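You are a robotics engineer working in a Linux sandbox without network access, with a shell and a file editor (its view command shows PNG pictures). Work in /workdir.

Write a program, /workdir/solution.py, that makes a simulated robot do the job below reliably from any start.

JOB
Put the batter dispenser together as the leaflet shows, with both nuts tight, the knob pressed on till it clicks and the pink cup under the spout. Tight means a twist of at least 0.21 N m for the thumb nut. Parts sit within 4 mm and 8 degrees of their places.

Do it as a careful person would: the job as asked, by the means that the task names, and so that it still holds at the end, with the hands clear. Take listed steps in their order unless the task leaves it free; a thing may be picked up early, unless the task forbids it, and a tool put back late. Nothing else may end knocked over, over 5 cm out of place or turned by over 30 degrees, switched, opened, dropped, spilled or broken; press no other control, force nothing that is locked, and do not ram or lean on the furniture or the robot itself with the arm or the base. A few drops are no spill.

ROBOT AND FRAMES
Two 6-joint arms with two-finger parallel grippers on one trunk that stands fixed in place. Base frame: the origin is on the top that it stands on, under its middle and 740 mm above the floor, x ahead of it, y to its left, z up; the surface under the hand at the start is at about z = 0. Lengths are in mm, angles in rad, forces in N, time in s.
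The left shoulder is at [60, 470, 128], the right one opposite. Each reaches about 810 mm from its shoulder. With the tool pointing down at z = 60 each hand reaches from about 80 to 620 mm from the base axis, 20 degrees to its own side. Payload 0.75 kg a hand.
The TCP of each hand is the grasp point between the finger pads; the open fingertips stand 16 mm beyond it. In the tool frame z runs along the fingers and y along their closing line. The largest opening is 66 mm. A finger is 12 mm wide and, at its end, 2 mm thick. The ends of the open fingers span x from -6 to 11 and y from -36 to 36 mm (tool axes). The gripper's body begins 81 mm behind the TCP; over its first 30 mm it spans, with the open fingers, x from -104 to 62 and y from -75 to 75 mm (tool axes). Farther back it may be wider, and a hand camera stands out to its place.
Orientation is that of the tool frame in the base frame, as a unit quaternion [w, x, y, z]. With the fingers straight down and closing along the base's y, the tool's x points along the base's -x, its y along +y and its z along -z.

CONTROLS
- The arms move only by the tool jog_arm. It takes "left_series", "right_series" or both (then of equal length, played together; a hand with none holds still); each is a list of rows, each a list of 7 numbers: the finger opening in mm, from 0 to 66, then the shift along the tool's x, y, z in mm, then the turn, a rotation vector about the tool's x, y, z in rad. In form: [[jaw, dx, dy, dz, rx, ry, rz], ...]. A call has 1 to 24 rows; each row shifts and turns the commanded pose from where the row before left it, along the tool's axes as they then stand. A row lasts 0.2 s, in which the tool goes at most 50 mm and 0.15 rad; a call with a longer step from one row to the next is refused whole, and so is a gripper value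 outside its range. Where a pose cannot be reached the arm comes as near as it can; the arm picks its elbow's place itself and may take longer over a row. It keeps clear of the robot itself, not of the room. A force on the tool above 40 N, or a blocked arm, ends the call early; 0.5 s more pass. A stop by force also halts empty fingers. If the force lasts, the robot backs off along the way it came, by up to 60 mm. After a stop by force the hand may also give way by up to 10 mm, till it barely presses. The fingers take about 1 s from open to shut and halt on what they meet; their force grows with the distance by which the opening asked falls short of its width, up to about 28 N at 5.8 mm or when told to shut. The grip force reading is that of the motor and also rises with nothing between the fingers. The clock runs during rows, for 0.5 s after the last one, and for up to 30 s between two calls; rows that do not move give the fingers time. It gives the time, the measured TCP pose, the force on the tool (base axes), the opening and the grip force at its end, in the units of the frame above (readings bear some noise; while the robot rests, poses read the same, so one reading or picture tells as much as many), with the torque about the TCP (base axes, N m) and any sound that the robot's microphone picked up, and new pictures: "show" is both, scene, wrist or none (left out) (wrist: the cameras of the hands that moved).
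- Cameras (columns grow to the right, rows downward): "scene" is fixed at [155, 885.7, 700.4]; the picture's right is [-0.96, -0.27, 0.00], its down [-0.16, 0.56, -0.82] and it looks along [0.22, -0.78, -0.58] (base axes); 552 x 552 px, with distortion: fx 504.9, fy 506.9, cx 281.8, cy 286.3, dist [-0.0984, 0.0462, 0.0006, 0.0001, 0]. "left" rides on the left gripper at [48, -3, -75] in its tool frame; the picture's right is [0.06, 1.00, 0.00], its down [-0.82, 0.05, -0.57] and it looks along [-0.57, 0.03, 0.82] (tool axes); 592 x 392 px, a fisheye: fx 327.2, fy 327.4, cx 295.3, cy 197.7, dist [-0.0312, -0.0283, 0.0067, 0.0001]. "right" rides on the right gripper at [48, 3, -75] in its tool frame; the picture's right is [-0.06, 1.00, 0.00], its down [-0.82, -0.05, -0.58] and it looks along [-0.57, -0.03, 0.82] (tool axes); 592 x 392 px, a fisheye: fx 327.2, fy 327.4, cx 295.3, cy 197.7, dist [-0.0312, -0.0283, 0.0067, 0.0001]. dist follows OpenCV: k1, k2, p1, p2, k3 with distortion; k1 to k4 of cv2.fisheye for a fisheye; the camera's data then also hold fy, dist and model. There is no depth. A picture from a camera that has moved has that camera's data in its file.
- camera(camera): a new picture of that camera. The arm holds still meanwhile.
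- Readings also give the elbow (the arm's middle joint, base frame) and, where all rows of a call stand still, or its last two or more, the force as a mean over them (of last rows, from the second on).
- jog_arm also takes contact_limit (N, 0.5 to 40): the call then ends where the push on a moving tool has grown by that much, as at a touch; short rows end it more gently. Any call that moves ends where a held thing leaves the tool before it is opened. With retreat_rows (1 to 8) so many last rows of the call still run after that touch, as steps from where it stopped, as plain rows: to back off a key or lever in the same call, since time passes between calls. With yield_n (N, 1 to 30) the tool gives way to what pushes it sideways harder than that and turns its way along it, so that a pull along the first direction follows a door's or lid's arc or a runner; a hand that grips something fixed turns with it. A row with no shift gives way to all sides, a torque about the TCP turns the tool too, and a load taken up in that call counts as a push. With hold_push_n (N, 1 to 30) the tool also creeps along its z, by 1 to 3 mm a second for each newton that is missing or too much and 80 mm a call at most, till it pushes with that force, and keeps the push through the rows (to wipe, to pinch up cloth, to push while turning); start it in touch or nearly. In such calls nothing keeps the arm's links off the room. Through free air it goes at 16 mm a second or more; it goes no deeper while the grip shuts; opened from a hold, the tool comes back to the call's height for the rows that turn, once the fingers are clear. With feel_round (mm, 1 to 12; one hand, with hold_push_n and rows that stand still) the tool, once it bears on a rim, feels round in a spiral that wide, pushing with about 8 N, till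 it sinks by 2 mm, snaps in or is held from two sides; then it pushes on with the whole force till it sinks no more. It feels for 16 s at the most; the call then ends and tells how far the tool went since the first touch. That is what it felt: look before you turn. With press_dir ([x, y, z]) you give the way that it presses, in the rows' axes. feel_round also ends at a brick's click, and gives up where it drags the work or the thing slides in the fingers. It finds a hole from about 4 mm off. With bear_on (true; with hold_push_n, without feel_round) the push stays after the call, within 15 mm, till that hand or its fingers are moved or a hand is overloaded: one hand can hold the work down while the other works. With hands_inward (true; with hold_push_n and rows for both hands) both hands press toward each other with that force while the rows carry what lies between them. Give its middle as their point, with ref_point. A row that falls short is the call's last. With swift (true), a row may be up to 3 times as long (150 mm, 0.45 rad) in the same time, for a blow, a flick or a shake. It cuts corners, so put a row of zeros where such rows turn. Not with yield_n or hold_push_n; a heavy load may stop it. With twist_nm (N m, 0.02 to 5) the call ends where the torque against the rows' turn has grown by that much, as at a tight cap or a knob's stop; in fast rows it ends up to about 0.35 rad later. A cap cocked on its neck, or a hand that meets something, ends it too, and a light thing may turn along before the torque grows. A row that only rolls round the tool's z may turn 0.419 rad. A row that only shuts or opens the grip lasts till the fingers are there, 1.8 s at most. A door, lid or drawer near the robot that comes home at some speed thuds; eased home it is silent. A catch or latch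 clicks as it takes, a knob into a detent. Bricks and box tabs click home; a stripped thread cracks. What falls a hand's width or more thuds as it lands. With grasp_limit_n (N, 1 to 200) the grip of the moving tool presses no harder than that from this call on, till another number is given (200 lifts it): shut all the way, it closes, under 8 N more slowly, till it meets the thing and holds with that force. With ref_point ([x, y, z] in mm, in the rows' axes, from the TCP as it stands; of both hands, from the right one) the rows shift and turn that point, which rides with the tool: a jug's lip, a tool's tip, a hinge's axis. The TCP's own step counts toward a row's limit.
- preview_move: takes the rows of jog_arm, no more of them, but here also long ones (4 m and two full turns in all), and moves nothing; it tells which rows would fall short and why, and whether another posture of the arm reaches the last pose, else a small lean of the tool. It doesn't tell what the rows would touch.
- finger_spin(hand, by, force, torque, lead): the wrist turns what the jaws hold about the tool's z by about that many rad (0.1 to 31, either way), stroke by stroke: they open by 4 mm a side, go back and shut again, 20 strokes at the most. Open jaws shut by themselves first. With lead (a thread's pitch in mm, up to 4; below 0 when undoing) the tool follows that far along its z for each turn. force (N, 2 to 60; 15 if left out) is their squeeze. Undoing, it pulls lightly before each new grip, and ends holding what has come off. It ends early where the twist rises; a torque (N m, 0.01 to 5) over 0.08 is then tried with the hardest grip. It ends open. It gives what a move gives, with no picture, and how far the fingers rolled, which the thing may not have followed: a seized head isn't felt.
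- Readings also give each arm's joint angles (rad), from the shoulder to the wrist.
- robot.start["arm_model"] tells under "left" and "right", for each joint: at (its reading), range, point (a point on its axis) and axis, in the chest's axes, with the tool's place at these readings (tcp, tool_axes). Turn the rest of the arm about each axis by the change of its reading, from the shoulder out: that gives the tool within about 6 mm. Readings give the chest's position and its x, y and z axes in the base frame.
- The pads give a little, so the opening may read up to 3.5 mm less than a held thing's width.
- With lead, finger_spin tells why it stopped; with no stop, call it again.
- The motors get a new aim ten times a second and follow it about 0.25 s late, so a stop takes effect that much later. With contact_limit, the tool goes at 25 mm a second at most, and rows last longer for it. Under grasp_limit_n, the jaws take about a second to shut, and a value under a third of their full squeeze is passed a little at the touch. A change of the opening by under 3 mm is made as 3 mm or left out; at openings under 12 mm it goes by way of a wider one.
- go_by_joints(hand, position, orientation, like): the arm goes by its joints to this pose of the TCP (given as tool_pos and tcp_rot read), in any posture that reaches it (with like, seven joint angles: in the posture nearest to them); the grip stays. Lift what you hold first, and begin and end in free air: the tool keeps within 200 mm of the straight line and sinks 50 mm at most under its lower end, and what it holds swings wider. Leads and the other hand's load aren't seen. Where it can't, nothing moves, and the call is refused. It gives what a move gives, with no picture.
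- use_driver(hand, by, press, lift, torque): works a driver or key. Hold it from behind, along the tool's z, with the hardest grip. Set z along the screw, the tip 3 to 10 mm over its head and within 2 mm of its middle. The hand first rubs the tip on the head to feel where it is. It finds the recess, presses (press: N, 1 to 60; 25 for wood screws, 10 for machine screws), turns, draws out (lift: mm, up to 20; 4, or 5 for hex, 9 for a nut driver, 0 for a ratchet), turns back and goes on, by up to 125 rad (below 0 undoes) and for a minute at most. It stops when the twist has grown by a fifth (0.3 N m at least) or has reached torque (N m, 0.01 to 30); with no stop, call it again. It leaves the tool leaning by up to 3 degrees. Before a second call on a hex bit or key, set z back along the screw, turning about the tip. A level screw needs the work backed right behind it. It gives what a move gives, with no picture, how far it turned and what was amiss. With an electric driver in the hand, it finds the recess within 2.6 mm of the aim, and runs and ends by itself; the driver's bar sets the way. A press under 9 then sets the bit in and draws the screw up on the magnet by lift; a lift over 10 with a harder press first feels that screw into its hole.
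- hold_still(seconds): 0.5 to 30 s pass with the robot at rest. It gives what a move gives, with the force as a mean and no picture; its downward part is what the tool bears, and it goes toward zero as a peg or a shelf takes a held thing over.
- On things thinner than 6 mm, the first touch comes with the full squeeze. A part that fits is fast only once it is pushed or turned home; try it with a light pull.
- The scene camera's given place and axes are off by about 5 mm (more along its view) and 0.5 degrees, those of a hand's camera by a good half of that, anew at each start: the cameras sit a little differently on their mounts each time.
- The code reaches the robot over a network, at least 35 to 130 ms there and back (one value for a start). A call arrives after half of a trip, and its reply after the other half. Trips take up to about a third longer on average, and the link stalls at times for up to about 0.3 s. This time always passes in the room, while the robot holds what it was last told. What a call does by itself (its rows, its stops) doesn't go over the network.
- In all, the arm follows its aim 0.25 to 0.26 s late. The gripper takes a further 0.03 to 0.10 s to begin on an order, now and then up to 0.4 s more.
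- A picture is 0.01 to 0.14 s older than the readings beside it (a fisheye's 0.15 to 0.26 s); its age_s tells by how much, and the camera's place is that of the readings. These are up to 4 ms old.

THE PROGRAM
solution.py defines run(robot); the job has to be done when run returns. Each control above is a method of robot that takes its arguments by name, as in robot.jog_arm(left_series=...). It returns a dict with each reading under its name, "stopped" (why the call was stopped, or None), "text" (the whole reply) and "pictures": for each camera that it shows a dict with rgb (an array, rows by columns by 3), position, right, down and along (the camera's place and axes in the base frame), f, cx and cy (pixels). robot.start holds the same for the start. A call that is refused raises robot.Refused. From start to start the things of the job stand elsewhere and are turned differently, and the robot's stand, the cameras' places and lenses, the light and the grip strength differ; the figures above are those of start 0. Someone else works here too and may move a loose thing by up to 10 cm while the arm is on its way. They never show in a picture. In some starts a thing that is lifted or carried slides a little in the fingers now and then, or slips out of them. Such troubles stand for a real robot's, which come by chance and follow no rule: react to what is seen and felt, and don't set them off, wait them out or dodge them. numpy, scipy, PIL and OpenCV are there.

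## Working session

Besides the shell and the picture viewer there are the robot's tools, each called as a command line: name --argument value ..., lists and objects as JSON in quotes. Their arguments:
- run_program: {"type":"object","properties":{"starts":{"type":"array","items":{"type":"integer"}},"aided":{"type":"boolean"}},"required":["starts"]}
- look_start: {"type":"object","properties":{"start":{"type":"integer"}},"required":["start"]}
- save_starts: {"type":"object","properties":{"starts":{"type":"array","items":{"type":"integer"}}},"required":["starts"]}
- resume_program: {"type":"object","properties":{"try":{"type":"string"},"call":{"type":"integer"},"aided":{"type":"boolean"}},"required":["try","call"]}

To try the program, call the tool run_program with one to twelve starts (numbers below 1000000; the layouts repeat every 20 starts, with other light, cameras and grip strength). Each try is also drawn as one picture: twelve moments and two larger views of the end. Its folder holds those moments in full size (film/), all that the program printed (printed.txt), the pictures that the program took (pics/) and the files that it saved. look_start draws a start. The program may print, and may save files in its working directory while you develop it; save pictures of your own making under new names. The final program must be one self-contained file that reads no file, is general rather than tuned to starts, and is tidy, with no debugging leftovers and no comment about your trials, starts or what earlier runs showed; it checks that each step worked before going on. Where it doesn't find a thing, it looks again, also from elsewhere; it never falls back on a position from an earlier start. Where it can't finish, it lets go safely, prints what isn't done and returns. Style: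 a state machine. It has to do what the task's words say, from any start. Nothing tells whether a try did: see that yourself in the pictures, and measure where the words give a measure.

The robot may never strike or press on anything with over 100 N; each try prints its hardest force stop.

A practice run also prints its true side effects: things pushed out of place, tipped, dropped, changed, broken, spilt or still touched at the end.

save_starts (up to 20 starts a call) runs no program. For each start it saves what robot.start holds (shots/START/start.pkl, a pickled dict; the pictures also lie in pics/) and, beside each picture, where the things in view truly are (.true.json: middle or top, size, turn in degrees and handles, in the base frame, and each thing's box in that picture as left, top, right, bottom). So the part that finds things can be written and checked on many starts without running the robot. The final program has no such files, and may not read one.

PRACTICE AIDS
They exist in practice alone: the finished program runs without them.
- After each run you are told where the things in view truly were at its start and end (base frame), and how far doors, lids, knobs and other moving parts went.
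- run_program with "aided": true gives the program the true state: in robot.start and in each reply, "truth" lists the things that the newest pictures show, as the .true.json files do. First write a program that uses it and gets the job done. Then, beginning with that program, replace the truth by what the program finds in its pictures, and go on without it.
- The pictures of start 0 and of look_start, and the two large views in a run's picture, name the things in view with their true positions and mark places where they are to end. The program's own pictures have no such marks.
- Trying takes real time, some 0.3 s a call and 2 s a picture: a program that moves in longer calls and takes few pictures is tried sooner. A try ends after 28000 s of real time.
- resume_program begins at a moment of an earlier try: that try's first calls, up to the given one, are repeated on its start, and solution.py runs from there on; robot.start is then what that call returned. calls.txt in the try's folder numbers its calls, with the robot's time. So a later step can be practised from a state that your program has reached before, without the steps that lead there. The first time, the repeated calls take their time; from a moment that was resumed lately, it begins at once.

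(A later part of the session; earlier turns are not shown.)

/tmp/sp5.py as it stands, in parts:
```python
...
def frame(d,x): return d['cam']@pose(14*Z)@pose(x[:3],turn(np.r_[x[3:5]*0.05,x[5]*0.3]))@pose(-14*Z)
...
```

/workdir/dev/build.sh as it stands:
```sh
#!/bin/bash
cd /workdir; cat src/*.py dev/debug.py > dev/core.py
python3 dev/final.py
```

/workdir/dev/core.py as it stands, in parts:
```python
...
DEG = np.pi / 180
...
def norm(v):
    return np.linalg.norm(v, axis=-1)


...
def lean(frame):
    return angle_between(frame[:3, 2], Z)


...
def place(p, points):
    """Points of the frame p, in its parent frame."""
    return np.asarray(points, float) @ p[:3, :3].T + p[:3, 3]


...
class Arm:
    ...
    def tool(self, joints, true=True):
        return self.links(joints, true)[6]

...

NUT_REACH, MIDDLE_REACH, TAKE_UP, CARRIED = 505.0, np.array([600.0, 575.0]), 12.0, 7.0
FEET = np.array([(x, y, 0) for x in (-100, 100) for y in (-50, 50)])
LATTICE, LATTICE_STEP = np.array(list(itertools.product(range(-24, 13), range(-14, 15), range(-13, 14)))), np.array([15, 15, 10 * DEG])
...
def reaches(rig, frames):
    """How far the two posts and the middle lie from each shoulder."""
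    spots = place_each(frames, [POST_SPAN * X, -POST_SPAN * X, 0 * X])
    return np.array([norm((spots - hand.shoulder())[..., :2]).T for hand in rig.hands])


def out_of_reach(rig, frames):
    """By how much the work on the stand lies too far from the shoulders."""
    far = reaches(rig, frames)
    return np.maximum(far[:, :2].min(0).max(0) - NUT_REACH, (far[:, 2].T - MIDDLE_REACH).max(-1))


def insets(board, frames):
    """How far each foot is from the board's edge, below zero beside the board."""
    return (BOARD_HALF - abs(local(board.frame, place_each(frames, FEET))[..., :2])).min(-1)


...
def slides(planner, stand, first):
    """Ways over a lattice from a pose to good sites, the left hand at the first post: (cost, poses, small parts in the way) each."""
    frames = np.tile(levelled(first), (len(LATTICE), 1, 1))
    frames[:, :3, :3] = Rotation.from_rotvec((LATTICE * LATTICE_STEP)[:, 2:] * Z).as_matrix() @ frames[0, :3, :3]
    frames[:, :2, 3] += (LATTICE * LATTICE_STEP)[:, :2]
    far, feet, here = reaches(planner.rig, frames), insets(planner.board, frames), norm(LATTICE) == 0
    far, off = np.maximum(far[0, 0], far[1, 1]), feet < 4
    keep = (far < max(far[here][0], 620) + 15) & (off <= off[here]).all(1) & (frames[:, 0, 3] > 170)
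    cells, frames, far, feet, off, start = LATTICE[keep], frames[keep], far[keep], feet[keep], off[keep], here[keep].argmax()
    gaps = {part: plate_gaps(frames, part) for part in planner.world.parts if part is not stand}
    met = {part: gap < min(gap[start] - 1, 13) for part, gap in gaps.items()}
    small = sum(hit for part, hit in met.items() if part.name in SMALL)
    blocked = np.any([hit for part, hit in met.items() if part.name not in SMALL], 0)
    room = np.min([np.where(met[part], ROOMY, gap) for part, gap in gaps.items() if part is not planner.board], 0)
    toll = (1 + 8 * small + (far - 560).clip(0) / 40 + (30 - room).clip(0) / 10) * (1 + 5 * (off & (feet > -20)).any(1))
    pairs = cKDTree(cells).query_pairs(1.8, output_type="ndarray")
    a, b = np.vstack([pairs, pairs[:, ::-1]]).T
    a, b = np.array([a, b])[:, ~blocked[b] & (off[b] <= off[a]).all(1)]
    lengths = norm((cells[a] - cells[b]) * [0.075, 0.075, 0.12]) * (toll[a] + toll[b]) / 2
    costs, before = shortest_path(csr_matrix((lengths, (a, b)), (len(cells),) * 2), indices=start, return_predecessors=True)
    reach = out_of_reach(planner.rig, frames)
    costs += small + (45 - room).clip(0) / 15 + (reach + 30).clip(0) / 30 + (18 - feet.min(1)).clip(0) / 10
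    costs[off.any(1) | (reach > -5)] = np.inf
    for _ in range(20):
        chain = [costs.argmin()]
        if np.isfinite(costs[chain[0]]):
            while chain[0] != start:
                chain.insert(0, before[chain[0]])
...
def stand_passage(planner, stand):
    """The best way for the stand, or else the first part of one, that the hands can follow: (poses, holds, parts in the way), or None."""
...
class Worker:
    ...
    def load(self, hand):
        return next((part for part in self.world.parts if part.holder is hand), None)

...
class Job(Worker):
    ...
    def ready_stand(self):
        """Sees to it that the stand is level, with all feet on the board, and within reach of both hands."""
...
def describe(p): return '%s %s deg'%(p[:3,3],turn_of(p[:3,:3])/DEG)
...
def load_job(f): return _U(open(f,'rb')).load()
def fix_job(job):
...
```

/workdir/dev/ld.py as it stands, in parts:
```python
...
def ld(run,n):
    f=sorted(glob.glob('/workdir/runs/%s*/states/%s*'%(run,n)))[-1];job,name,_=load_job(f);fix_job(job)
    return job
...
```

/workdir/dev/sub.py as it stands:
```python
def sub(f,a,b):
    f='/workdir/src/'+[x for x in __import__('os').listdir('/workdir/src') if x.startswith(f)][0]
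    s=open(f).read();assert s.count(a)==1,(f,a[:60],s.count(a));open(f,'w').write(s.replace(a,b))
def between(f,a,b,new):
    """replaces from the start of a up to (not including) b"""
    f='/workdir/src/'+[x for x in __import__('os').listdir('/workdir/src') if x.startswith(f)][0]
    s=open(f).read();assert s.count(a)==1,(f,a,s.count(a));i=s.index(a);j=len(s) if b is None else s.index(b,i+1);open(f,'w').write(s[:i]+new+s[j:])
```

```bash
cd /workdir; cat /tmp/bs.py; python3 /tmp/bs.py 2>&1 | tail -40; cat > /tmp/pas.py <<'EOF'
import sys
exec(open('/workdir/dev/ld.py').read())
core.log=lambda *a:None
def states():
    out={}
    for d in sorted(glob.glob('/workdir/runs/04[0-9]_start*')+glob.glob('/workdir/runs/05[0-9]_start*')):
        fs=sorted(glob.glob(d+'/states/*ready_stand.pkl'))
        if fs: out[int(d.split('start')[-1])%20]=fs[0]
    return out
def one(a):
    L,f=a
    j,name,_=load_job(f);fix_job(j);s=j.stand;fr=s.frame
    if out_of_reach(j.rig,fr)<5 and lean(fr)<2*DEG and insets(j.board,fr).min()>0: return '%d fine'%L
    r=stand_passage(j.planner,s)
    if r is None: return '%d none'%L
    frames,holds,in_way=r
    ins=insets(j.board,frames);far=reaches(j.rig,frames)
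    left_first=place(holds[j.rig.left],0*Z)[0]>0
    rl,rr=(far[0,0],far[1,1]) if left_first else (far[0,1],far[1,0])
    feetl=[2,3] if left_first else [0,1];feetr=[0,1] if left_first else [2,3]
    out='%d n=%d in_way %s end %s'%(L,len(frames),[p.name for p in in_way],describe(frames[-1]))
    for nm,fe,re in (('L',feetl,rl),('R',feetr,rr)):
        for k in fe:
            c=(ins[:,k]<4)&(ins[:,k]>-20)
            if c.any(): out+='\n     %s foot %d start inset %.0f: crossing at reach %s insets %s'%(nm,k,ins[0,k],re[c].round(),ins[c,k].round())
    return out
from multiprocessing import Pool
with Pool(2) as p:
    for o in p.imap(one,sorted(states().items())): print(o,flush=True)
EOF
OMP_NUM_THREADS=1 timeout 550 python3 /tmp/pas.py
```

```text
import re,glob,numpy as np
for f in sorted(glob.glob('/workdir/runs/0[3-9]*/log.txt'),key=lambda f:(int(f.split('start')[1].split('/')[0])%20,f)):
    if int(f.split('/')[3][:3])<36: continue
    L=open(f).read().split('\n');B=[[float(x) for x in re.findall(r'-?\d+\.\d*',l.split('deg')[0].split('board')[1])] for l in L if re.search(r'^ *\d+ +\d+ +board \[',l)]
    S=[l for l in L if ' slide ' in l]
    if len(B)<2 or not S: continue
    B=np.array(B);d=np.linalg.norm(B[-1,:2]-B[0,:2]);z=[]
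    for l in S:
        g=re.findall(r'\[([^\[\]]*)\]',l);m=[float(x) for x in g[3].split()];z.append((m[2],m[5]))
    z=np.array(z);s=int(f.split('start')[1].split('/')[0])
    print(s%20,f.split('/')[3],'board moved %.0f turned %.1f'%(d,B[-1,5]-B[0,5]),'z1',z[1],'zmin',z[1:-1].min(0),'n',len(S),'TROUBLE' if any('TROUBLE' in l and ('come along' in l) for l in L) else '')
3 047_start203 board moved 1 turned 0.1 z1 [5.9 6. ] zmin [0.4 0.8] n 12 
3 048_start1063 board moved 1 turned 0.2 z1 [11.6  2.5] zmin [9.4 0.8] n 11 
4 037_start144 board moved 1 turned -0.1 z1 [6.3 7.9] zmin [0. 0.] n 11 
4 047_start204 board moved 1 turned 0.0 z1 [6.9 7.2] zmin [0.3 0.1] n 11 
4 048_start1004 board moved 1 turned -0.1 z1 [7.7 7.4] zmin [0.4 0.4] n 10 TROUBLE
4 055_start1104 board moved 1 turned 0.0 z1 [7. 8.] zmin [0.1 0.5] n 11 
4 055_start1164 board moved 1 turned 0.0 z1 [6.2 3.4] zmin [0.7 0.9] n 9 
6 037_start146 board moved 0 turned 0.0 z1 [8.1 6.8] zmin [1.4 0.2] n 12 
6 046_start1066 board moved 1 turned 0.0 z1 [5.9 6.9] zmin [0.3 0.2] n 12 
6 047_start206 board moved 1 turned 0.1 z1 [7.1 6.3] zmin [1.7 0.6] n 11 
7 036_start127 board moved 0 turned 0.1 z1 [4.  4.7] zmin [1.6 3. ] n 12 
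7 056_start207 board moved 1 turned 0.3 z1 [10.5  3. ] zmin [0.9 1.6] n 17 
8 036_start128 board moved 4 turned 0.3 z1 [-10.3   1.4] zmin [-10.3   1.4] n 15 
8 046_start1008 board moved 1 turned 0.0 z1 [-0.9  3. ] zmin [-8.4  1.8] n 17 
8 056_start208 board moved 2 turned 0.1 z1 [-9.4  1.7] zmin [-9.4  1.5] n 17 
9 036_start129 board moved 1 turned 0.0 z1 [6.3 6. ] zmin [1.4 1.9] n 12 
9 046_start1049 board moved 2 turned 0.1 z1 [4.3 5.2] zmin [-0.3  0.9] n 16 TROUBLE
9 055_start1169 board moved 1 turned 0.1 z1 [7.1 5.3] zmin [2.9 1.6] n 17 TROUBLE
9 056_start209 board moved 3 turned 0.1 z1 [7.4 3.2] zmin [-1.5  2.3] n 12 
10 046_start190 board moved 2 turned -0.1 z1 [6.7 7.2] zmin [2.9 1.4] n 8 
10 048_start1010 board moved 1 turned -0.1 z1 [7.1 6.2] zmin [1.7 0.6] n 8 
10 056_start210 board moved 2 turned 0.1 z1 [7.6 7.3] zmin [1.  1.6] n 6 
12 036_start132 board moved 35 turned 3.1 z1 [-9.   2.2] zmin [-9.   2.2] n 14 
12 056_start212 board moved 36 turned 3.2 z1 [-9.   1.6] zmin [-9.   1.6] n 15 
13 036_start133 board moved 3 turned -0.1 z1 [ 1.5 -7. ] zmin [ 1.3 -7. ] n 13 
13 038_start173 board moved 17 turned -1.2 z1 [ 3.2 -4.6] zmin [ 2.6 -7.7] n 14 
13 055_start1113 board moved 3 turned -0.1 z1 [ 2.7 -7.2] zmin [ 2.4 -7.2] n 14 
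15 046_start195 board moved 1 turned -0.1 z1 [7.3 6.7] zmin [0.8 0.8] n 8 
15 055_start1055 board moved 1 turned 0.0 z1 [6.4 6.3] zmin [1.8 0.8] n 8 
15 055_start1095 board moved 0 turned -0.2 z1 [7.4 6.3] zmin [2.2 1.3] n 8 
15 056_start215 board moved 1 turned 0.0 z1 [5.8 5.9] zmin [3.5 0.9] n 8 
16 038_start176 board moved 0 turned -0.1 z1 [4.7 7.7] zmin [2.  1.5] n 10 
16 046_start196 board moved 1 turned 0.2 z1 [3.9 6.1] zmin [2.8 3.3] n 9 
16 055_start1196 board moved 2 turned 0.2 z1 [5. 7.] zmin [1.4 1.5] n 9 
17 038_start177 board moved 1 turned -0.1 z1 [5.6 6.6] zmin [1.3 2. ] n 9 
18 046_start198 board moved 1 turned 0.1 z1 [5.8 7.4] zmin [0.9 0.7] n 7 
18 048_start1038 board moved 1 turned 0.1 z1 [7.5 6.6] zmin [3.2 1.4] n 7 
18 055_start1038 board moved 1 turned -0.1 z1 [5.9 7.3] zmin [1.3 0.9] n 8 
18 056_start218 board moved 2 turned 0.2 z1 [6.1 6.4] zmin [3.  1.1] n 7 
19 036_start139 board moved 2 turned -0.1 z1 [ 2.2 -9.3] zmin [ 2.2 -9.7] n 24 
0 fine
1 n=17 in_way ['nut', 'spring'] end [364.3 -35.2  12. ] [  0.   -0.  117.9] deg
2 n=14 in_way ['cup'] end [319.8  26.6  12. ] [   0.     0.  -121.7] deg
     R foot 2 start inset -17: crossing at reach [590. 519.] insets [-17.  -7.]
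     R foot 3 start inset -20: crossing at reach [590.] insets [-20.]
3 n=9 in_way [] end [322.6  19.3  12. ] [   0.     0.  -118.2] deg
4 n=9 in_way ['cup', 'knob'] end [371.6  -7.5  12. ] [-0.  -0.  97.8] deg
5 fine
6 n=9 in_way [] end [349.5  19.6  12. ] [ 0.  -0.  91.5] deg
7 n=9 in_way [] end [285.3  17.4  12. ] [ 0.  -0.  80.7] deg
     R foot 1 start inset -68: crossing at reach [440.] insets [3.]
8 n=15 in_way ['cup', 'knob'] end [360.6   5.4  12. ] [-0.   0.  75.8] deg
     L foot 3 start inset -59: crossing at reach [659.] insets [-2.]
9 n=11 in_way ['nut'] end [288.  -41.7  12. ] [ -0.   -0.  -83.6] deg
10 n=7 in_way ['spring'] end [290.6   4.1  12. ] [-0.  -0.  94.7] deg
     L foot 3 start inset -5: crossing at reach [379.] insets [-5.]
11 fine
12 n=13 in_way ['cup'] end [325.2   3.4  12. ] [  -0.    -0.  -107.4] deg
     L foot 1 start inset -80: crossing at reach [571.] insets [-4.]
13 n=13 in_way ['nut'] end [370.4 -21.7  12. ] [  0.   0. -76.] deg
     R foot 3 start inset -37: crossing at reach [534.] insets [-9.]
14 fine
15 n=6 in_way [] end [237.1 -11.6  12. ] [-0.   0.  93.3] deg
16 n=7 in_way [] end [331.1  10.6  12. ] [ 0.  -0.  61.7] deg
18 n=5 in_way [] end [290.9 -14.7  12. ] [-0.   0.  99.6] deg
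```

```bash
cd /workdir; grep -E " slide | site | carried|board \[" runs/056_start212/log.txt | grep -v "stops so far" | cut -c1-230 | head -30;  grep -E " slide | site | carried|board \[" runs/038_start173/log.txt | cut -c1-230 | head -20; python3 /tmp/bs.py | head -12
```

```text
  28   35    board [366.5  31.3   0. ] [-0.   0.   0.4] deg (np.float64(0.6674856674856675), 3663)
  32  201 site [325.1   3.4  12. ] [  -0.    -0.  -107.5] deg 13 ['cup']
  71  238 site [324.8   3.4  12. ] [ -0.   -0.  -97.5] deg 13 []
  97  257    slide [504.8 -11.6  12. ] [  -0.    -0.  -177.5] deg [-76.  -79.9 123.9 119.9] [ 4.3  4.7 -9.   4.5 -2.2  1.8] [array([ 18.2, -11.2,  -2.6]), array([11.1,  9.8, -4.5])] [-81.3 -52.7]
  98  260    slide [504.8 -11.6  12. ] [  -0.    -0.  -177.5] deg [-76.  -79.9 123.9 119.9] [ 3.5  3.7 -9.   3.6 -3.1  1.6] [array([0.8, 1.4, 0.9]), array([  7.2,   3.5, -11.8])] [-28.8 -53.4]
  99  262    slide [489.8 -11.6  12. ] [  -0.    -0.  -167.5] deg [-50.1 -71.4 145.3 124.1] [ 1.5  1.3 -8.9  0.6 -1.1  1.9] [array([ 15.8, -13.3,  -4.2]), array([ 9.1, 10.8, -6.4])] [-93.7 -56.9]
 100  264    slide [474.8 -11.6  12. ] [  -0.    -0.  -157.5] deg [-21.6 -59.5 156.5 125.6] [-0.9  2.1 -7.9 -1.7  1.9  2.5] [array([ 14.8, -11.5,  -5.1]), array([ 9.9, 15.2, -7.6])] [-60.3 -64.4]
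 101  267    slide [459.8 -11.6  12. ] [  -0.    -0.  -147.5] deg [  9.1 -44.3 141.8 124.9] [-1.1  1.  -1.8 -6.   5.5  4.8] [array([ 15.3, -13.1,  -6.9]), array([  8. ,  16.4, -12.6])] [-60.3 -66.1]
 102  270    slide [444.8   3.4  12. ] [  -0.    -0.  -137.5] deg [ 41.5 -25.7 130.5 122.3] [-2.  -0.2 10.4 -3.5 -2.2 12.3] [array([ 13.9, -13.5,  -6.7]), array([ -2.8,  -0.7, -13.2])] [-49.  -15.1]
 103  273    slide [429.8   3.4  12. ] [  -0.    -0.  -137.5] deg [ 56.5 -10.7 115.5 137.3] [-3.7  1.4  2.6 -0.7 -4.6  7. ] [array([ 5.8, -7.3, -5.6]), array([  7.1,   7.4, -11.1])] [-55.1 -52.1]
 104  275    slide [414.8   3.4  12. ] [  -0.    -0.  -137.5] deg [ 71.5   4.3 100.5 152.3] [-3.7  1.7  4.1 -0.4 -4.9  5.5] [array([ 7. , -8.3, -7.2]), array([  7.6,   6.6, -10.6])] [-56.3 -55.2]
 105  277    slide [399.8   3.4  12. ] [  -0.    -0.  -127.5] deg [105.2  26.2  92.3 148.6] [-5.9  1.3  5.4 -1.5 -5.1  9.2] [array([  0.6,  -1.9, -11.4]), array([ -4.4,  -3.7, -12.2])] [-52.9 -12. ]
 106  279    slide [384.8   3.4  12. ] [  -0.    -0.  -117.5] deg [139.6  51.1  87.3 144.2] [-7.8  0.2  8.7 -1.3 -6.2 11.9] [array([ -4. ,   7.5, -11. ]), array([ -5.4,  -4.4, -11.2])] [-15.4  -2.7]
 107  280    slide [369.8   3.4  12. ] [  -0.    -0.  -107.5] deg [145.9  78.8  85.  139.7] [-6.6 -1.1  7.7  1.1 -6.7  8. ] [array([ -2.1,   6.9, -11.5]), array([ -6.6,  -4.5, -12.2])] [-16.   -1.8]
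 108  282    slide [354.8   3.4  12. ] [ -0.   -0.  -97.5] deg [112.  108.9  85.1 135.8] [-6.7 -1.6  7.6  1.2 -5.7  6.9] [array([ -3.2,   9.5, -12. ]), array([ -6.6,  -5.1, -11.3])] [-10.7  -3.2]
 109  283    slide [339.8   3.4  12. ] [ -0.   -0.  -97.5] deg [ 97.  123.9  70.1 150.8] [-3.3 -1.9  5.5  6.5 -6.3  7. ] [array([ 3.9, -7.1, -9.9]), array([ 9.1,  3.4, -5.5])] [-54.5 -37.9]
 110  285    slide [324.8   3.4  12. ] [ -0.   -0.  -97.5] deg [ 82.  138.9  55.1 154.2] [-3.  -1.6  6.   7.1 -6.2  7.4] [array([ 4.6, -8.3, -9.6]), array([ 8.5,  3.9, -5. ])] [-53.4 -37.6]
 111  287    slide [324.8   3.4  12. ] [ -0.   -0.  -97.5] deg [ 82.  138.9  55.1 154.2] [-1.8 -1.   4.6 11.  -5.6  5.5] [array([ 2.5,  0. , -1.5]), array([10.1, -1.6, 11.5])] [-7.7 11.3]
 112  288    carried [(array([-1. , -0.9,  4.4]), array([  2.5, -12.2,   3.2]), 12.6), (array([11.3, -5.6,  5.2]), array([-2.4, -2.5, -1.8]), 15.4)]
 139  318    board [330.6  26.1  -0. ] [ 0.  -0.   3.6] deg (np.float64(0.7577893175074184), 2696)
 253  484    board [331.6  26.3  -0.1] [-0.   0.   3.6] deg (np.float64(0.7985093806219481), 3891)
 320  564    board [331.2  26.   -0. ] [ 0.  -0.   3.6] deg (np.float64(0.7910326086956522), 3680)
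 559  929    board [331.6  26.2  -0. ] [ 0.  -0.   3.6] deg (np.float64(0.8217109992810927), 2782)
 626 1005    board [331.6  25.8  -0. ] [0.  0.  3.6] deg (np.float64(0.8292682926829268), 3444)
 960 1425    board [331.5  25.4  -0.1] [-0.   0.   3.6] deg (np.float64(0.8201657458563536), 3620)
1005 1501    board [331.6  25.2  -0. ] [0.  0.  3.5] deg (np.float64(0.8145533532446375), 3683)
1052 1583    board [331.4  25.6  -0.1] [-0.   0.   3.6] deg (np.float64(0.8256880733944955), 3815)
1104 1672    board [331.3  25.4  -0.1] [0.  0.  3.6] deg (np.float64(0.8215297450424929), 3883)
  28   51    board [359.6 -59.9  -0. ] [-0.   0.  -0.7] deg (np.float64(0.6765475152571927), 3441)
  32  183 site [369. -24.  12.] [  0.    0.  -75.9] deg 13 ['nut']
  65  227    board [359.2 -60.1   0. ] [-0.   0.  -0.7] deg (np.float64(0.8145025295109612), 2372)
  69  237 site [370.  -23.4  12. ] [  0.    0.  -75.9] deg 13 ['nut']
 104  270 site [340.1 -23.4  12. ] [  0.    0.  -75.9] deg 14 ['cup']
 143  302 site [324.6 -23.5  12. ] [  0.    0.  -65.9] deg 12 []
 168  323    slide [ 459.6 -128.5   12. ] [-0.   0.   4.1] deg [154.3 157.3 -45.  -36.6] [ 1.5  0.1  2.2  1.7 -2.2 -6.8] [array([ 6.2, -9.5, -2.7]), array([15.7,  8.8, -4.6])] [-49.4 -66.1]
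 169  324    slide [ 459.6 -128.5   12. ] [-0.   0.   4.1] deg [154.3 157.3 -45.  -36.6] [-1.4  0.9  3.2 -1.1 -2.5 -4.6] [array([ -0.4,   3.9, -13.6]), array([ -7.3,  -4.5, -10.9])] [-49.  -21.4]
 170  326    slide [ 444.6 -113.5   12. ] [-0.   0.  -5.9] deg [141.8 150.9 -21.  -30.1] [ 1.5 -1.5  4.2  1.7 -1.1 -7.7] [array([  7.4, -12.7,  -5.3]), array([15.2, 10.8, -4.3])] [-58.5 -92.6]
 171  329    slide [429.6 -98.5  12. ] [  0.    0.  -15.9] deg [121.2 147.4   5.8 -20.4] [-0.6 -4.4  2.7  0.7  0.1  0.3] [array([  9.8, -19.6,  -6.6]), array([12.1,  9.2, -4.3])] [-62.7 -56.6]
 172  331    slide [429.6 -83.5  12. ] [  0.    0.  -25.9] deg [118.8 158.6  20.2 -22.4] [-4.8 -1.3  2.6 -4.  -0.3  4.2] [array([ 3.6, -8.6, -9.7]), array([ -3.6,  -3.5, -11.7])] [-59.8 -15.1]
 173  333    slide [429.6 -68.5  12. ] [  0.    0.  -35.9] deg [119.9 142.5  36.7 -21. ] [-3.6  0.8  3.1 -4.  -0.1  8. ] [array([  5.5,  -6.6, -10.9]), array([ -7.3,  -5.5, -13.9])] [-65.2 -14.8]
 174  334    slide [414.6 -68.5  12. ] [  0.    0.  -35.9] deg [104.9 157.5  51.7  -6. ] [ 1.5  2.4  2.8  0.5 -0.1  2.7] [array([10.3, -9.3, -8.8]), array([ 9.7,  7.5, -7.4])] [-74.1 -68.2]
 175  336    slide [399.6 -68.5  12. ] [  0.    0.  -35.9] deg [ 89.9 147.5  66.7   9. ] [1.5 2.5 2.8 0.  0.1 2.3] [array([ 8.3, -8. , -9.1]), array([ 9.5,  9.1, -6.9])] [-73.5 -72.3]
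 176  338    slide [384.6 -68.5  12. ] [  0.    0.  -35.9] deg [ 74.9 132.5  81.6  24. ] [ 0.4  2.4  2.7 -1.1 -0.2  2.6] [array([  6.6,  -6.4, -10.3]), array([ 8.6,  8.9, -7.4])] [-70.3 -66.8]
 177  339    slide [369.6 -68.5  12. ] [  0.    0.  -35.9] deg [ 59.9 117.5  96.6  39. ] [ 0.3  3.1  2.8 -1.4  0.   2.6] [array([  6.7,  -6.7, -11.5]), array([ 8.8,  8. , -8.7])] [-67.4 -70.5]
 178  341    slide [354.6 -53.5  12. ] [  0.    0.  -45.9] deg [ 49.3 120.3 129.7  58.8] [-1.2  1.6  8.  -2.2 -0.3  8. ] [array([  5.7,  -5.7, -11.5]), array([ 5.2,  6.3, -9.8])] [-60.6 -57.7]
 179  342    slide [339.6 -38.5  12. ] [  0.    0.  -55.9] deg [ 42.  124.1 156.1  81.8] [-1.7  2.8  7.2 -3.   1.1  8.4] [array([ -0.2,   1.3, -10.2]), array([  2.7,   3.1, -12.2])] [-25.3 -55. ]
 180  344    slide [324.6 -23.5  12. ] [  0.    0.  -65.9] deg [ 37.6 128.4 121.5 107.7] [-1.6  4.1 13.3 -4.6  1.4 12.5] [array([ -5.3,   4.1, -11.2]), array([ -3. ,  -6.9, -12.6])] [-6.8 -9.5]
 181  345    slide [324.6 -23.5  12. ] [  0.    0.  -65.9] deg [ 37.6 128.4 121.5 107.7] [ 1.3  5.9  2.9 -2.1  3.1  2.1] [array([3.2, 8.9, 7.8]), array([2.6, 5.3, 8. ])] [ 1.  -2.2]
1 036_start121 board moved 10 turned -1.0 z1 [  2.7 -10.1] zmin [  2.4 -10.3] n 19 
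1 047_start201 board moved 8 turned -0.8 z1 [ 3.1 -9.6] zmin [ 0.8 -9.6] n 20 
1 048_start1081 board moved 23 turned -2.4 z1 [ 1.6 -8.6] zmin [ 1.6 -9.5] n 16 
2 036_start122 board moved 1 turned 0.1 z1 [7.1 4.3] zmin [ 2.8 -4.8] n 18 TROUBLE
2 047_start202 board moved 2 turned 0.1 z1 [5.7 3.6] zmin [ 2.4 -7.5] n 15 
2 048_start1042 board moved 12 turned 1.4 z1 [5.5 7.7] zmin [ 0.4 -5.9] n 23 TROUBLE
3 037_start143 board moved 1 turned 0.2 z1 [5.7 5.9] zmin [0.4 0.7] n 11 
3 047_start203 board moved 1 turned 0.1 z1 [5.9 6. ] zmin [0.4 0.8] n 12 
3 048_start1063 board moved 1 turned 0.2 z1 [11.6  2.5] zmin [9.4 0.8] n 11 
4 037_start144 board moved 1 turned -0.1 z1 [6.3 7.9] zmin [0. 0.] n 11 
4 047_start204 board moved 1 turned 0.0 z1 [6.9 7.2] zmin [0.3 0.1] n 11 
4 048_start1004 board moved 1 turned -0.1 z1 [7.7 7.4] zmin [0.4 0.4] n 10 TROUBLE
```

```bash
cd /workdir; python3 - <<'EOF'
s=open('/tmp/pas.py').read()
s=s.replace("""            c=(ins[:,k]<4)&(ins[:,k]>-20)
            if c.any(): out+='\\n     %s foot %d start inset %.0f: crossing at reach %s insets %s'%(nm,k,ins[0,k],re[c].round(),ins[c,k].round())""",
"""            d=np.diff(ins[:,k].clip(-20,4));c=np.nonzero(d>0.5)[0]
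            if len(c): out+='\\n     %s foot %d start %.0f reach %.0f: crossing at reach %s by %s'%(nm,k,ins[0,k],re[0],((re[c]+re[c+1])/2).round(),d[c].round())""")
s=s.replace("frames,holds,in_way=r","frames,holds,in_way=r;out0=''")
s=s.replace("sorted(states().items())","[x for x in sorted(states().items()) if x[0] in (1,2,7,8,9,12,13,19)]").replace("04[0-9]","03[6-9]_start*')+glob.glob('/workdir/runs/04[0-9]")
s=s.replace("out='%d n=%d in_way %s end %s'%(L,len(frames),[p.name for p in in_way],describe(frames[-1]))","out='%d n=%d in_way %s end %s far %.0f %.0f'%(L,len(frames),[p.name for p in in_way],describe(frames[-1]),rl.max(),rr.max())")
open('/tmp/pas.py','w').write(s)
EOF
OMP_NUM_THREADS=1 timeout 280 python3 /tmp/pas.py
cat > /tmp/e1.py <<'EOF'
exec(open('/workdir/dev/sub.py').read())
sub('82','''    far, off = np.maximum(far[0, 0], far[1, 1]), feet < 4
''','''    beyond_lift, far, off = (far[[1, 1, 0, 0], [1, 1, 0, 0]].T - LIFTING_REACH).clip(0), np.maximum(far[0, 0], far[1, 1]), feet < 4
''')
sub('82','''    cells, frames, far, feet, off, start = LATTICE[keep], frames[keep], far[keep], feet[keep], off[keep], here[keep].argmax()
''','''    cells, frames, far, feet, off, beyond_lift = [values[keep] for values in (LATTICE, frames, far, feet, off, beyond_lift)]
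    start = here[keep].argmax()
''')
sub('82','''    lengths = norm((cells[a] - cells[b]) * [0.075, 0.075, 0.12]) * (toll[a] + toll[b]) / 2
''','''    dragged_onto_board = ((feet[b].clip(-20, 4) - feet[a].clip(-20, 4)).clip(0) * beyond_lift[a]).sum(1)
    lengths = norm((cells[a] - cells[b]) * [0.075, 0.075, 0.12]) * (toll[a] + toll[b]) / 2 + dragged_onto_board / 300
''')
sub('82','''NUT_REACH, MIDDLE_REACH, TAKE_UP, CARRIED = 505.0, np.array([600.0, 575.0]), 12.0, 7.0
''','''NUT_REACH, MIDDLE_REACH, LIFTING_REACH, TAKE_UP, CARRIED = 505.0, np.array([600.0, 575.0]), 590.0, 12.0, 7.0
''')
EOF
python3 /tmp/e1.py; bash dev/build.sh; echo AFTER; OMP_NUM_THREADS=1 timeout 280 python3 /tmp/pas.py
```

```text
1 n=17 in_way ['nut', 'spring'] end [364.3 -35.2  12. ] [  0.   -0.  117.9] deg far 680 664
     R foot 0 start -94 reach 664: crossing at reach [535.] by [24.]
     R foot 1 start -89 reach 664: crossing at reach [582.] by [24.]
2 n=14 in_way ['cup'] end [319.8  26.6  12. ] [   0.     0.  -121.7] deg far 492 590
     R foot 2 start -17 reach 590: crossing at reach [517. 522.] by [13. 11.]
     R foot 3 start -20 reach 590: crossing at reach [518.] by [24.]
7 n=9 in_way [] end [285.3  17.4  12. ] [ 0.  -0.  80.7] deg far 514 478
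     R foot 0 start -50 reach 478: crossing at reach [447.] by [24.]
     R foot 1 start -68 reach 478: crossing at reach [436. 444.] by [23.  1.]
8 n=15 in_way ['cup', 'knob'] end [360.6   5.4  12. ] [-0.   0.  75.8] deg far 699 578
     L foot 2 start -70 reach 699: crossing at reach [571.] by [24.]
     L foot 3 start -59 reach 699: crossing at reach [672. 653.] by [18.  6.]
9 n=11 in_way ['nut'] end [288.  -41.7  12. ] [ -0.   -0.  -83.6] deg far 595 489
     L foot 0 start -29 reach 595: crossing at reach [460.] by [24.]
     L foot 1 start -40 reach 595: crossing at reach [520.] by [24.]
12 n=13 in_way ['cup'] end [325.2   3.4  12. ] [  -0.    -0.  -107.4] deg far 723 575
     L foot 0 start -76 reach 723: crossing at reach [660.] by [24.]
     L foot 1 start -80 reach 723: crossing at reach [590. 566.] by [16.  8.]
13 n=13 in_way ['nut'] end [370.4 -21.7  12. ] [  0.   0. -76.] deg far 676 606
     R foot 2 start -45 reach 606: crossing at reach [593.] by [24.]
     R foot 3 start -37 reach 606: crossing at reach [540. 528.] by [11. 13.]
19 n=4 in_way [] end [528.6 -42.4  12. ] [  0.   -0.  141.1] deg far 624 699
unused []
undefined set()
2561 lines; longest 152
AFTER
1 n=17 in_way ['nut', 'spring'] end [364.3 -35.2  12. ] [  0.   -0.  117.9] deg far 680 664
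     R foot 0 start -94 reach 664: crossing at reach [535.] by [24.]
     R foot 1 start -89 reach 664: crossing at reach [582.] by [24.]
2 n=14 in_way ['cup'] end [319.8  26.6  12. ] [   0.     0.  -121.7] deg far 492 590
     R foot 2 start -17 reach 590: crossing at reach [517. 522.] by [13. 11.]
     R foot 3 start -20 reach 590: crossing at reach [518.] by [24.]
7 n=9 in_way [] end [285.3  17.4  12. ] [ 0.  -0.  80.7] deg far 514 478
     R foot 0 start -50 reach 478: crossing at reach [447.] by [24.]
     R foot 1 start -68 reach 478: crossing at reach [436. 444.] by [23.  1.]
8 n=15 in_way ['cup', 'knob'] end [360.6   5.4  12. ] [-0.   0.  75.8] deg far 699 578
     L foot 2 start -70 reach 699: crossing at reach [571.] by [24.]
     L foot 3 start -59 reach 699: crossing at reach [669. 651.] by [ 3. 21.]
9 n=11 in_way ['nut'] end [288.  -41.7  12. ] [ -0.   -0.  -83.6] deg far 595 489
     L foot 0 start -29 reach 595: crossing at reach [460.] by [24.]
     L foot 1 start -40 reach 595: crossing at reach [520.] by [24.]
12 n=15 in_way ['cup'] end [325.2   3.4  12. ] [  -0.    -0.  -107.4] deg far 723 575
     L foot 0 start -76 reach 723: crossing at reach [649.] by [24.]
     L foot 1 start -80 reach 723: crossing at reach [581. 566.] by [16.  8.]
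13 n=13 in_way ['nut'] end [370.4 -21.7  12. ] [  0.   0. -76.] deg far 676 606
     R foot 2 start -45 reach 606: crossing at reach [577.] by [24.]
     R foot 3 start -37 reach 606: crossing at reach [540. 528.] by [11. 13.]
19 n=3 in_way [] end [528.6 -57.4  12. ] [  0.   -0.  151.1] deg far 625 699
```

```bash
cd /workdir; grep -v "stops so far" runs/056_start212/log.txt | awk '$1>=515 && $1<=600' | cut -c1-260 | head -70; cat src/70_hand.py | sed -n 1,220p
```

```text
 518  880    follow nut 5 0.55 172 [55.]
 518  880    follow nut 24 0.55 172 [55.]
 529  891 TROUBLE a move was stopped: stopped in row 3 (left hand): the force on the tool passed its limit at 43 N (the readings are from after the stop); the commanded pose is now the measured one 
 529  891 STATE recover the second nut tight
 531  894 STATE survey the second nut tight
 559  929    board [331.6  26.2  -0. ] [ 0.  -0.   3.6] deg (np.float64(0.8217109992810927), 2782)
 559  932    follow stand 5 0.83 2782 [78. 85. 94. 76. 97. 88. 85. 73. 88. 70. 97. 83. 54. 71. 45. 75.  0. 62. 45. 56. 12. 64.  0. 44. 92. 92. 88. 96.  0. 87. 86. 93. 80. 96.  0. 86. 93. 82. 74. 88.  0. 94.  0. 71. 73.  0.  0.  0. 88.
 559  933 STATE next_step the second nut tight
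 564  942       nut bonus 0.00 support 0.74 227 [139.8 251.4   8.7] tilt 2
 564  942 STATE assess the second nut tight
 564  942 STATE choose_grasp the second nut tight
 564  947 plan left 0.72 pitch 15 [203.3  68.2  11.9]
 564  947 STATE pick the second nut tight
 566  951    follow nut 5 0.54 145 [54.]
 566  951    follow nut 24 0.54 145 [54.]
 572  954    follow nut 5 0.59 172 [59.]
 572  954    follow nut 24 0.6 172 [60.]
 579  958    grip opening 30.1
 581  960    follow nut 5 0.63 132 [63.]
 581  960    follow nut 24 0.83 132 [83.]
 581  960    in hand [ 5.8  0.1 18.1] [-177.    -0.1   27.7] deg
 581  960 STATE put_by the second nut tight
 581  960 DROP nut 7 of 10
 583  963 TROUBLE dropped on purpose 
 583  963 STATE recover the second nut tight
 585  965 STATE survey the second nut tight
# -------------------------------------------------------------------------- the hands

SAG, SHOULDER_LAG = np.array([0, 46, 19, 100, 70, 0]) * 1e-3, 0.072
PLAY, PLAY_UNDER_LOAD = np.array([2, 4.6, 2, 3, 3, 4]) * 1e-3, np.array([0, 31, 10, 0, 0, 0]) * 1e-3
LEVERS, LEVEL_FIRST = np.array([450, 500, 400, 150, 220, 110.0]), np.array([1, 1, 0.4])


class Trouble(Exception):
    """A step did not work out and has to be tried anew."""


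def travel(a, b):
    return norm((b - a) * LEVERS)


class Hand(Arm):
    """An arm with soft joints, whose command has to lead it by their sag and dead band."""

    def __init__(self, name, side):
        super().__init__(side)
        self.name, self.jaw, self.last_gape, self.drift = name, WIDEST, WIDEST, np.zeros(6)
        self.hues = np.zeros((201, 201))
        self.joints = self.command = self.opening = self.force = self.twist = None
        self.home = self.postures(pose((290, 380 * side, 330), facing(-0.37 * side, 0.2)))[0]

    def note(self, reply):
        angles = np.delete(reply[self.name + "_joint angles"], 2)
        rotation = Rotation.from_quat(np.roll(reply[self.name + "_tcp_rot"], -1)).as_matrix()
        self.joints = self.read_posture(angles, reply[self.name + "_tool_pos"], rotation, (0.1, 0.002))
        self.opening, self.force = reply[self.name + "_opening"], np.array(reply[self.name + "_wrist_force"])
        self.twist = -rotation[:, 2] @ reply[self.name + "_ft_torque"]

    def now(self):
        return self.tool(self.joints)

    def shoulder(self):
        return self.base[:3, 3]

    def friction(self, joints):
        """Sag and half the dead band of each joint."""
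        weight = place(self.tool(joints, False), -120 * Z)
        load = self.jacobian(joints, False).T @ np.r_[Z, np.cross(weight, Z)] / 1000
        return SAG * load, PLAY + PLAY_UNDER_LOAD * abs(load)

    def slack(self):
        """Where each command lies in its joint's dead band."""
        return self.command - self.joints - self.friction(self.joints)[0] - self.drift

    def strain(self, point):
        """How far the command of a point of the tool lies beyond what the dead bands explain."""
        slack, play = self.slack(), self.friction(self.joints)[1]
        motion = self.jacobian(self.joints) @ (slack - np.clip(slack, -play, play))
        return motion[:3] + np.cross(motion[3:], place(self.now(), point))

    def spare_lift(self):
        """How much higher the hand may be told to go before its shoulder lags too far."""
        return (SHOULDER_LAG + self.command[1] - self.joints[1]) * norm((self.now()[:3, 3] - self.shoulder())[:2])

    def commands(self, path):
        """Two commands for each posture: one takes up the dead band, the next one moves."""
        out, command, here = [], self.command, self.joints
        for goal in path:
            sense = np.sign(goal - here) * (abs(goal - here) > 2e-4)
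            (sag, play), (next_sag, next_play) = self.friction(here), self.friction(goal)
            ready = command + sense * np.maximum(0.8 * play - sense * (command - here - sag - self.drift), 0)
            command = ready + goal - here + next_sag - sag + sense * (next_play - play)
            out, here = out + [ready, command], goal
        return out

    def learn(self, step, before, free):
        """A joint that has just moved has its command at the edge of its dead band, or beyond it if something held the hand back."""
        sense, free = np.sign(step), free or (self.joints - before) @ (step * LEVERS ** 2) > 0.75 * norm(step * LEVERS) ** 2
        beyond = sense * self.slack() - self.friction(self.joints)[1]
        self.drift += np.clip(sense * (self.joints - before) / 0.009, 0, 0.85) * sense * (beyond if free else beyond.clip(max=0))

    def recall_command(self):
        """A large drift after a free move is no friction: the robot's command is not where it was taken to be."""
        if norm(self.drift * LEVERS) > 25:
            self.command, self.drift = self.command - self.drift, np.zeros(6)

    def rows(self, commands):
        frames = self.tool(commands, False)
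        steps = np.linalg.inv(frames[:-1]) @ frames[1:]
        return np.c_[np.full(len(steps), self.jaw), steps[:, :3, 3], turn_of(steps[:, :3, :3])]

    def path_through(self, tools):
        """Postures through some tool poses, which may lie a trifle beyond the stretched arm."""
        path = [self.joints]
        for tool in tools:
            stretch = place(tool, -TOOL * Z) - self.shoulder()
            path.append(self.posture_near(shifted(tool, -np.clip(norm(stretch) - STRETCHED, 0, 10) * unit(stretch)), path[-1]))
            if path[-1] is None or abs(path[-1] - path[-2]).max() > 1.2:
                raise Trouble("a pose is out of reach")
        return path[1:]

    def correction(self, tool, point, tilt, ease=0.3):
        """The posture that puts a point of the tool in its place. The wrist rests while the tilt is fine, the elbow
        while the point misses by less than ease without it, and no joint turns back through its dead band for a trifle."""
        if norm(turn_of(tool[:3, :3] @ self.now()[:3, :3].T)) > tilt:
            return self.path_through([tool])[0]
        at, slope = place(self.now(), point), self.jacobian(self.joints)[:, :3]
        slope, miss = slope[:3] - skew(at) @ slope[3:], place(tool, point) - at
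        step = np.r_[np.linalg.lstsq(slope[:, :2], miss, rcond=None)[0], 0]
        if norm(miss - slope @ step) > ease:
            step = np.linalg.solve(slope, miss)
        trifling = (norm(slope.T * LEVEL_FIRST) * abs(step) < 0.3) & (step * self.slack()[:3] < 0)
        return self.joints + np.r_[step * ~trifling, 0, 0, 0]


class Rig:
    """Moves the hands and takes the pictures."""

    def __init__(self, robot, world):
        self.robot, self.world, self.clicks = robot, world, 0
        self.hands = self.left, self.right = Hand("left", 1), Hand("right", -1)
        self.note(robot.start)
        for hand in self.hands:
            hand.command = hand.joints
            world.enter(hand, hand.SPREAD)

    def other(self, hand):
        return self.right if hand is self.left else self.left

    def note(self, reply):
        for hand in self.hands:
            hand.note(reply)

    def jog(self, series, **options):
        try:
            reply = self.robot.jog_arm(**{hand.name + "_series": np.asarray(rows).tolist() for hand, rows in series.items()}, **options)
        except self.robot.Refused as refusal:
            raise Trouble("a move was refused: %s" % refusal) from None
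        self.note(reply)
        self.clicks += any(line.startswith("heard") and ("snap" in line or "click" in line) for line in reply["text"].splitlines())
        return reply

    def postures(self):
        return {hand: hand.joints for hand in self.hands}

    def openings(self):
        return {hand: hand.opening for hand in self.hands}

    def picture(self, hand):
        picture = self.robot.camera(camera=hand.name)["pictures"][hand.name]
        tool = camera_pose(picture) @ inverse(hand.nominal_mount)
        hand.joints = hand.read_posture(hand.joints, tool[:3, 3], tool[:3, :3], (0.05, 0.0001))
        self.world.loosen(hand, hand.UNREST)
        return View(picture, hand, self.postures(), self.openings())

    def play(self, tracks, stride=35.0, rest=1, **options):
        """Runs the hands' commands through their tracks of joint commands, in step with each other."""
        dense = {hand: [hand.command] for hand in tracks}
        for goals in zip(*tracks.values()):
            lines = {hand: np.linspace(dense[hand][-1], goal, 9) for hand, goal in zip(tracks, goals)}
            rows = np.vstack([hand.rows(commands) for hand, commands in lines.items()])
            count = int(8.5 * max(norm(rows[:, 1:4]).max() / stride, norm(rows[:, 4:]).max() / 0.12)) + 1
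            for hand, commands in lines.items():
                dense[hand].extend(np.linspace(commands[0], commands[-1], count + 1)[1:])
        dense = {hand: np.array(commands + commands[-1:] * rest) for hand, commands in dense.items()}
        for first in range(0, max(map(len, dense.values())) - 1, 24):
            parts = {hand: commands[first:first + 25] for hand, commands in dense.items()}
            reply = self.jog({hand: hand.rows(part) for hand, part in parts.items()}, **options)
            for hand, part in parts.items():
                hand.command = hand.posture_near(hand.tool(part[-1], False), hand.joints, False, -1)
            if reply["stopped"] or any(travel(hand.command, hand.joints) > 120 for hand in tracks):
                self.resync(*tracks)
                raise Trouble("a move was stopped: %s" % reply["stopped"])

    def resync(self, *hands):
        for hand in hands:
            hand.command, hand.drift = hand.joints, np.zeros(6)

    def move(self, paths, stride=35.0, free=True):
        """Takes the hands along their paths of postures, which have the same length."""
        before = {hand: ([hand.joints] + list(path))[-2] for hand, path in paths.items()}
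        self.play({hand: hand.commands(path) for hand, path in paths.items()}, stride, 1 if stride > 14 else 2)
        for hand, path in paths.items():
            hand.learn(path[-1] - before[hand], before[hand], free)

    def settle(self, hand, tool, point=0 * Z, tolerance=0.8, tilt=0.02, tries=8):
        """Creeps up on a near pose, unless something holds the hand back; returns the distance that is left."""
        for left in range(tries, -1, -1):
            miss = norm((place(tool, point) - place(hand.now(), point)) * LEVEL_FIRST)
            leaning = norm(turn_of(tool[:3, :3] @ hand.now()[:3, :3].T)) > tilt
            log("     STRAIN", hand.strain(point), left, tries) if norm(hand.strain(point)) > 4.5 else None
            if not left or (miss < tolerance and not leaning) or (left < tries - 1 and norm(hand.strain(point)) > 7):
                return miss
            self.move({hand: [hand.correction(tool, point, tilt if left > tries // 2 else 3 * tilt)]}, 12)

    def glide(self, hand, tool, stride=15.0):
        """Goes straight to a near pose."""
        start = hand.now()
        count = int(norm(tool[:3, 3] - start[:3, 3]) / 40) + 1
        self.move({hand: hand.path_through(blend(start, tool, (i + 1) / count) for i in range(count))}, stride)

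    def relax(self, *hands):
        """Sets each command to the middle of its dead band, so that the hands give way evenly."""
        self.play({hand: [hand.command - hand.slack()] for hand in hands}, 12)

    def roll(self, hand, angle):
        """Turns the last joint alone, clockwise as the hand sees it."""
        count = int(abs(angle) / 0.35) + 1
        reply = self.jog({hand: [[hand.jaw, 0, 0, 0, 0, 0, angle / count]] * count + [[hand.jaw, 0, 0, 0, 0, 0, 0]] * 2})
        hand.command = hand.command - np.eye(6)[5] * hand.side * angle
        if reply["stopped"]:
            self.resync(hand)
            raise Trouble("a turn was stopped: %s" % reply["stopped"])

    def push(self, hand, force, rows, **options):
        """Presses straight down with a force while so many rows pass."""
        down = -hand.now()[2, :3]
        self.jog({hand: [[hand.jaw, 0, 0, 0, 0, 0, 0]] * rows}, hold_push_n=force, press_dir=down.tolist(), **options)
        self.resync(hand)

    def set_jaws(self, hands, opening, force=200):
        for hand in hands:
            hand.jaw, hand.last_gape = opening, hand.jaw or hand.last_gape
        self.play({hand: [hand.command] for hand in hands}, rest=6 if force < 20 else 4, grasp_limit_n=force)
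```

```bash
cd /workdir; grep -v "stops so far" runs/056_start212/log.txt | awk '$1>=505 && $1<=531' | cut -c1-200 | head -30; cat > /tmp/t.py <<'EOF'
exec(open('/workdir/dev/ld.py').read())
j=ld('056_start212','0529_recover')
f=open('/workdir/runs/056_start212/trace.pkl','rb')
h=j.rig.left
print('nut',describe(j.part.frame),'goal',describe(j.part.frame@j.plan.hold), 'board edge', place(j.board.frame,(-160,230,0)))
while True:
    try: d=pickle.load(f)
    except EOFError: break
    if 514<=d['n']<=531 and d['hand']=='left':
        t=h.tool(d['q']);print(d['n'],t[:3,3],'cmd',h.tool(d['c'])[:3,3],'q',d['q']/DEG,'drift',d['drift']*1e3,d['f'],d['stride'])
EOF
OMP_NUM_THREADS=1 python3 /tmp/t.py; grep -n "^52[0-9]" runs/056_start212/calls.txt | cut -c1-250
```

```text
 505  859 STATE check the first nut tight
 506  860    TRUTH dispenser stand [329.0, -5.0, 103.0] 88.0 0 [12.0, 193.0]
 506  860    TRUTH thumb nut [142.0, 247.0, 9.0] 93.0 0 [0.0, 17.0]
 506  860    TRUTH thumb nut [332.0, 90.0, 188.0] 54.0 0 [180.0, 197.0]
 506  860    follow nut 5 0.69 154 [ 69.  86. 100.]
 506  860    follow nut 24 0.7 155 [ 70.  86. 100.]
 506  861 check nut 0.68 [ 0.4 -0.2  0. ]
 506  861 STATE step_done the first nut tight
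 506  861 STATE next_step the first nut tight
 511  868       nut bonus 0.00 support 0.82 228 [139.7 250.4   9.2] tilt 2
 511  868 STATE assess the second nut tight
 511  868 STATE choose_grasp the second nut tight
 511  874 plan left 0.65 pitch 15 [203.2  68.   11.8]
 511  874 STATE pick the second nut tight
 513  877    follow nut 5 0.59 147 [59.]
 513  877    follow nut 24 0.57 146 [57.]
 518  880    follow nut 5 0.55 172 [55.]
 518  880    follow nut 24 0.55 172 [55.]
 529  891 TROUBLE a move was stopped: stopped in row 3 (left hand): the force on the tool passed its limit at 43 N (the readings are from after the stop); the commanded pose is now the measured one 
 529  891 STATE recover the second nut tight
 531  894 STATE survey the second nut tight
nut [139.3 250.4   0.2] [-0.  -0.1 -0. ] deg goal [140.8 250.   21.2] [-175.1   23.    22.9] deg board edge [156.8 245.4  -0.1]
514 [149.4 247.7  57. ] cmd [150.2 254.3  53.6] q [  58.7   -3.   130.4   14.1   65.3 -139.7] drift [-14.6   5.4   6.6  -2.1  11.3 -21.9] [-0.7, -0.4, 1.0] 12
515 [150.5 249.6  53.9] cmd [151.4 252.8  57. ] q [  58.5   -3.8  131.8   14.    63.2 -140.2] drift [-14.6   7.2   7.1  -2.1  11.3 -21.9] [2.9, -3.8, -0.9] 12
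516 [149.9 248.9  54. ] cmd [152.  248.4  59.7] q [  58.7   -3.9  131.8   14.    63.1 -140.5] drift [-13.6   6.1   8.6  -2.1   7.5 -21.5] [1.3, -1.2, -3.2] 12
517 [147.5 247.7  42.8] cmd [146.1 253.2  40.5] q [  59.3   -2.5  132.9   14.4   60.3 -140.4] drift [-13.2   5.9   8.6  -2.1   7.5 -21.5] [0.8, -1.4, 1.9] 15.0
519 [144.9 248.3  35.8] cmd [144.6 252.   34.5] q [  59.6   -0.9  133.    14.7   59.9 -140.7] drift [-14.1   1.7  12.1   2.    7.  -22.6] [-0.1, 0.4, 1.9] 12
520 [143.3 249.2  34.3] cmd [143.6 252.6  37.7] q [  59.9   -1.5  134.    14.8   58.6 -140.2] drift [-12.    5.6  12.1   2.    7.  -22.6] [2.7, -2.8, -1.0] 12
521 [140.9 249.3  27.4] cmd [141.  255.   24.1] q [  60.1   -1.   135.1   15.5   56.5 -140.8] drift [-13.9   2.6  12.    2.    6.3 -25.5] [1.3, 0.2, 1.9] 15.0
522 [138.7 250.   22.7] cmd [142.9 253.6  19.2] q [  60.1    0.3  135.    16.1   56.5 -140.8] drift [-14.8   4.8  11.4  -2.2   3.8 -25.1] [-5.3, 2.2, 13.2] 12
523 [138.3 250.1  22.8] cmd [143.1 254.9  21.3] q [  60.6   -0.4  135.6   15.7   55.5 -140.2] drift [-14.8  13.4  10.8  -2.2   3.8 -25.1] [-3.3, -2.4, 10.8] 12
524 [138.7 250.1  22.6] cmd [146.3 254.8  16. ] q [  60.5   -0.4  135.7   15.7   55.4 -140. ] drift [-20.3  21.1   8.5  -8.7  -2.  -25.1] [-10.1, 4.0, 23.7] 12
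525 [139.2 249.9  22.5] cmd [148.4 254.8  14.5] q [  60.1   -0.1  135.4   16.1   55.7 -139.6] drift [-21.5  21.3   8.5  -8.7  -2.  -25.1] [-14.4, 4.1, 28.7] 12
526 [139.7 249.3  22.5] cmd [150.1 255.1  13.2] q [  59.8    0.   135.4   16.5   55.8 -139.4] drift [-26.9  28.1   6.1  -8.7  -2.  -25.1] [-15.3, 5.7, 34.1] 12
527 [140.2 249.3  22.3] cmd [151.3 255.9  11.9] q [  59.6    0.3  135.1   16.5   56.1 -138.8] drift [-28.6  31.1   5.2  -8.7  -2.  -25.1] [-16.0, 4.9, 35.5] 12
528 [139.  250.1  22.6] cmd [150.5 255.9  15.9] q [  60.1   -0.3  135.7   16.2   55.5 -140.2] drift [-30.1  36.5   5.   -8.7  -2.  -25.1] [-13.6, 3.0, 35.1] 12
529 [138.9 250.   22.7] cmd [138.9 250.   22.7] q [  60.2   -0.3  135.6   16.1   55.5 -140.1] drift [-28.2  42.7   2.7 -27.3 -16.3 -67.4] [0.0, 1.3, -0.2] 12
530 [139.  250.1  22.7] cmd [138.9 250.   22.7] q [  60.2   -0.3  135.6   16.    55.5 -140. ] drift [0. 0. 0. 0. 0. 0.] [-1.1, 0.4, 0.2] 35.0
531 [150.9 249.4  66.8] cmd [152.8 244.3  73.2] q [  58.    -5.8  131.    14.3   65.5 -139.4] drift [0. 0. 0. 0. 0. 0.] [-0.6, 0.3, -2.6] 10
520:520 1026.5 s jog_arm
521:521 1027.7 s jog_arm
522:522 1029.2 s jog_arm
523:523 1030.5 s jog_arm
524:524 1032.0 s jog_arm
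525:525 1033.4 s jog_arm
526:526 1034.8 s jog_arm
527:527 1036.2 s jog_arm
528:528 1037.6 s jog_arm
529:529 1038.7 s jog_arm
```

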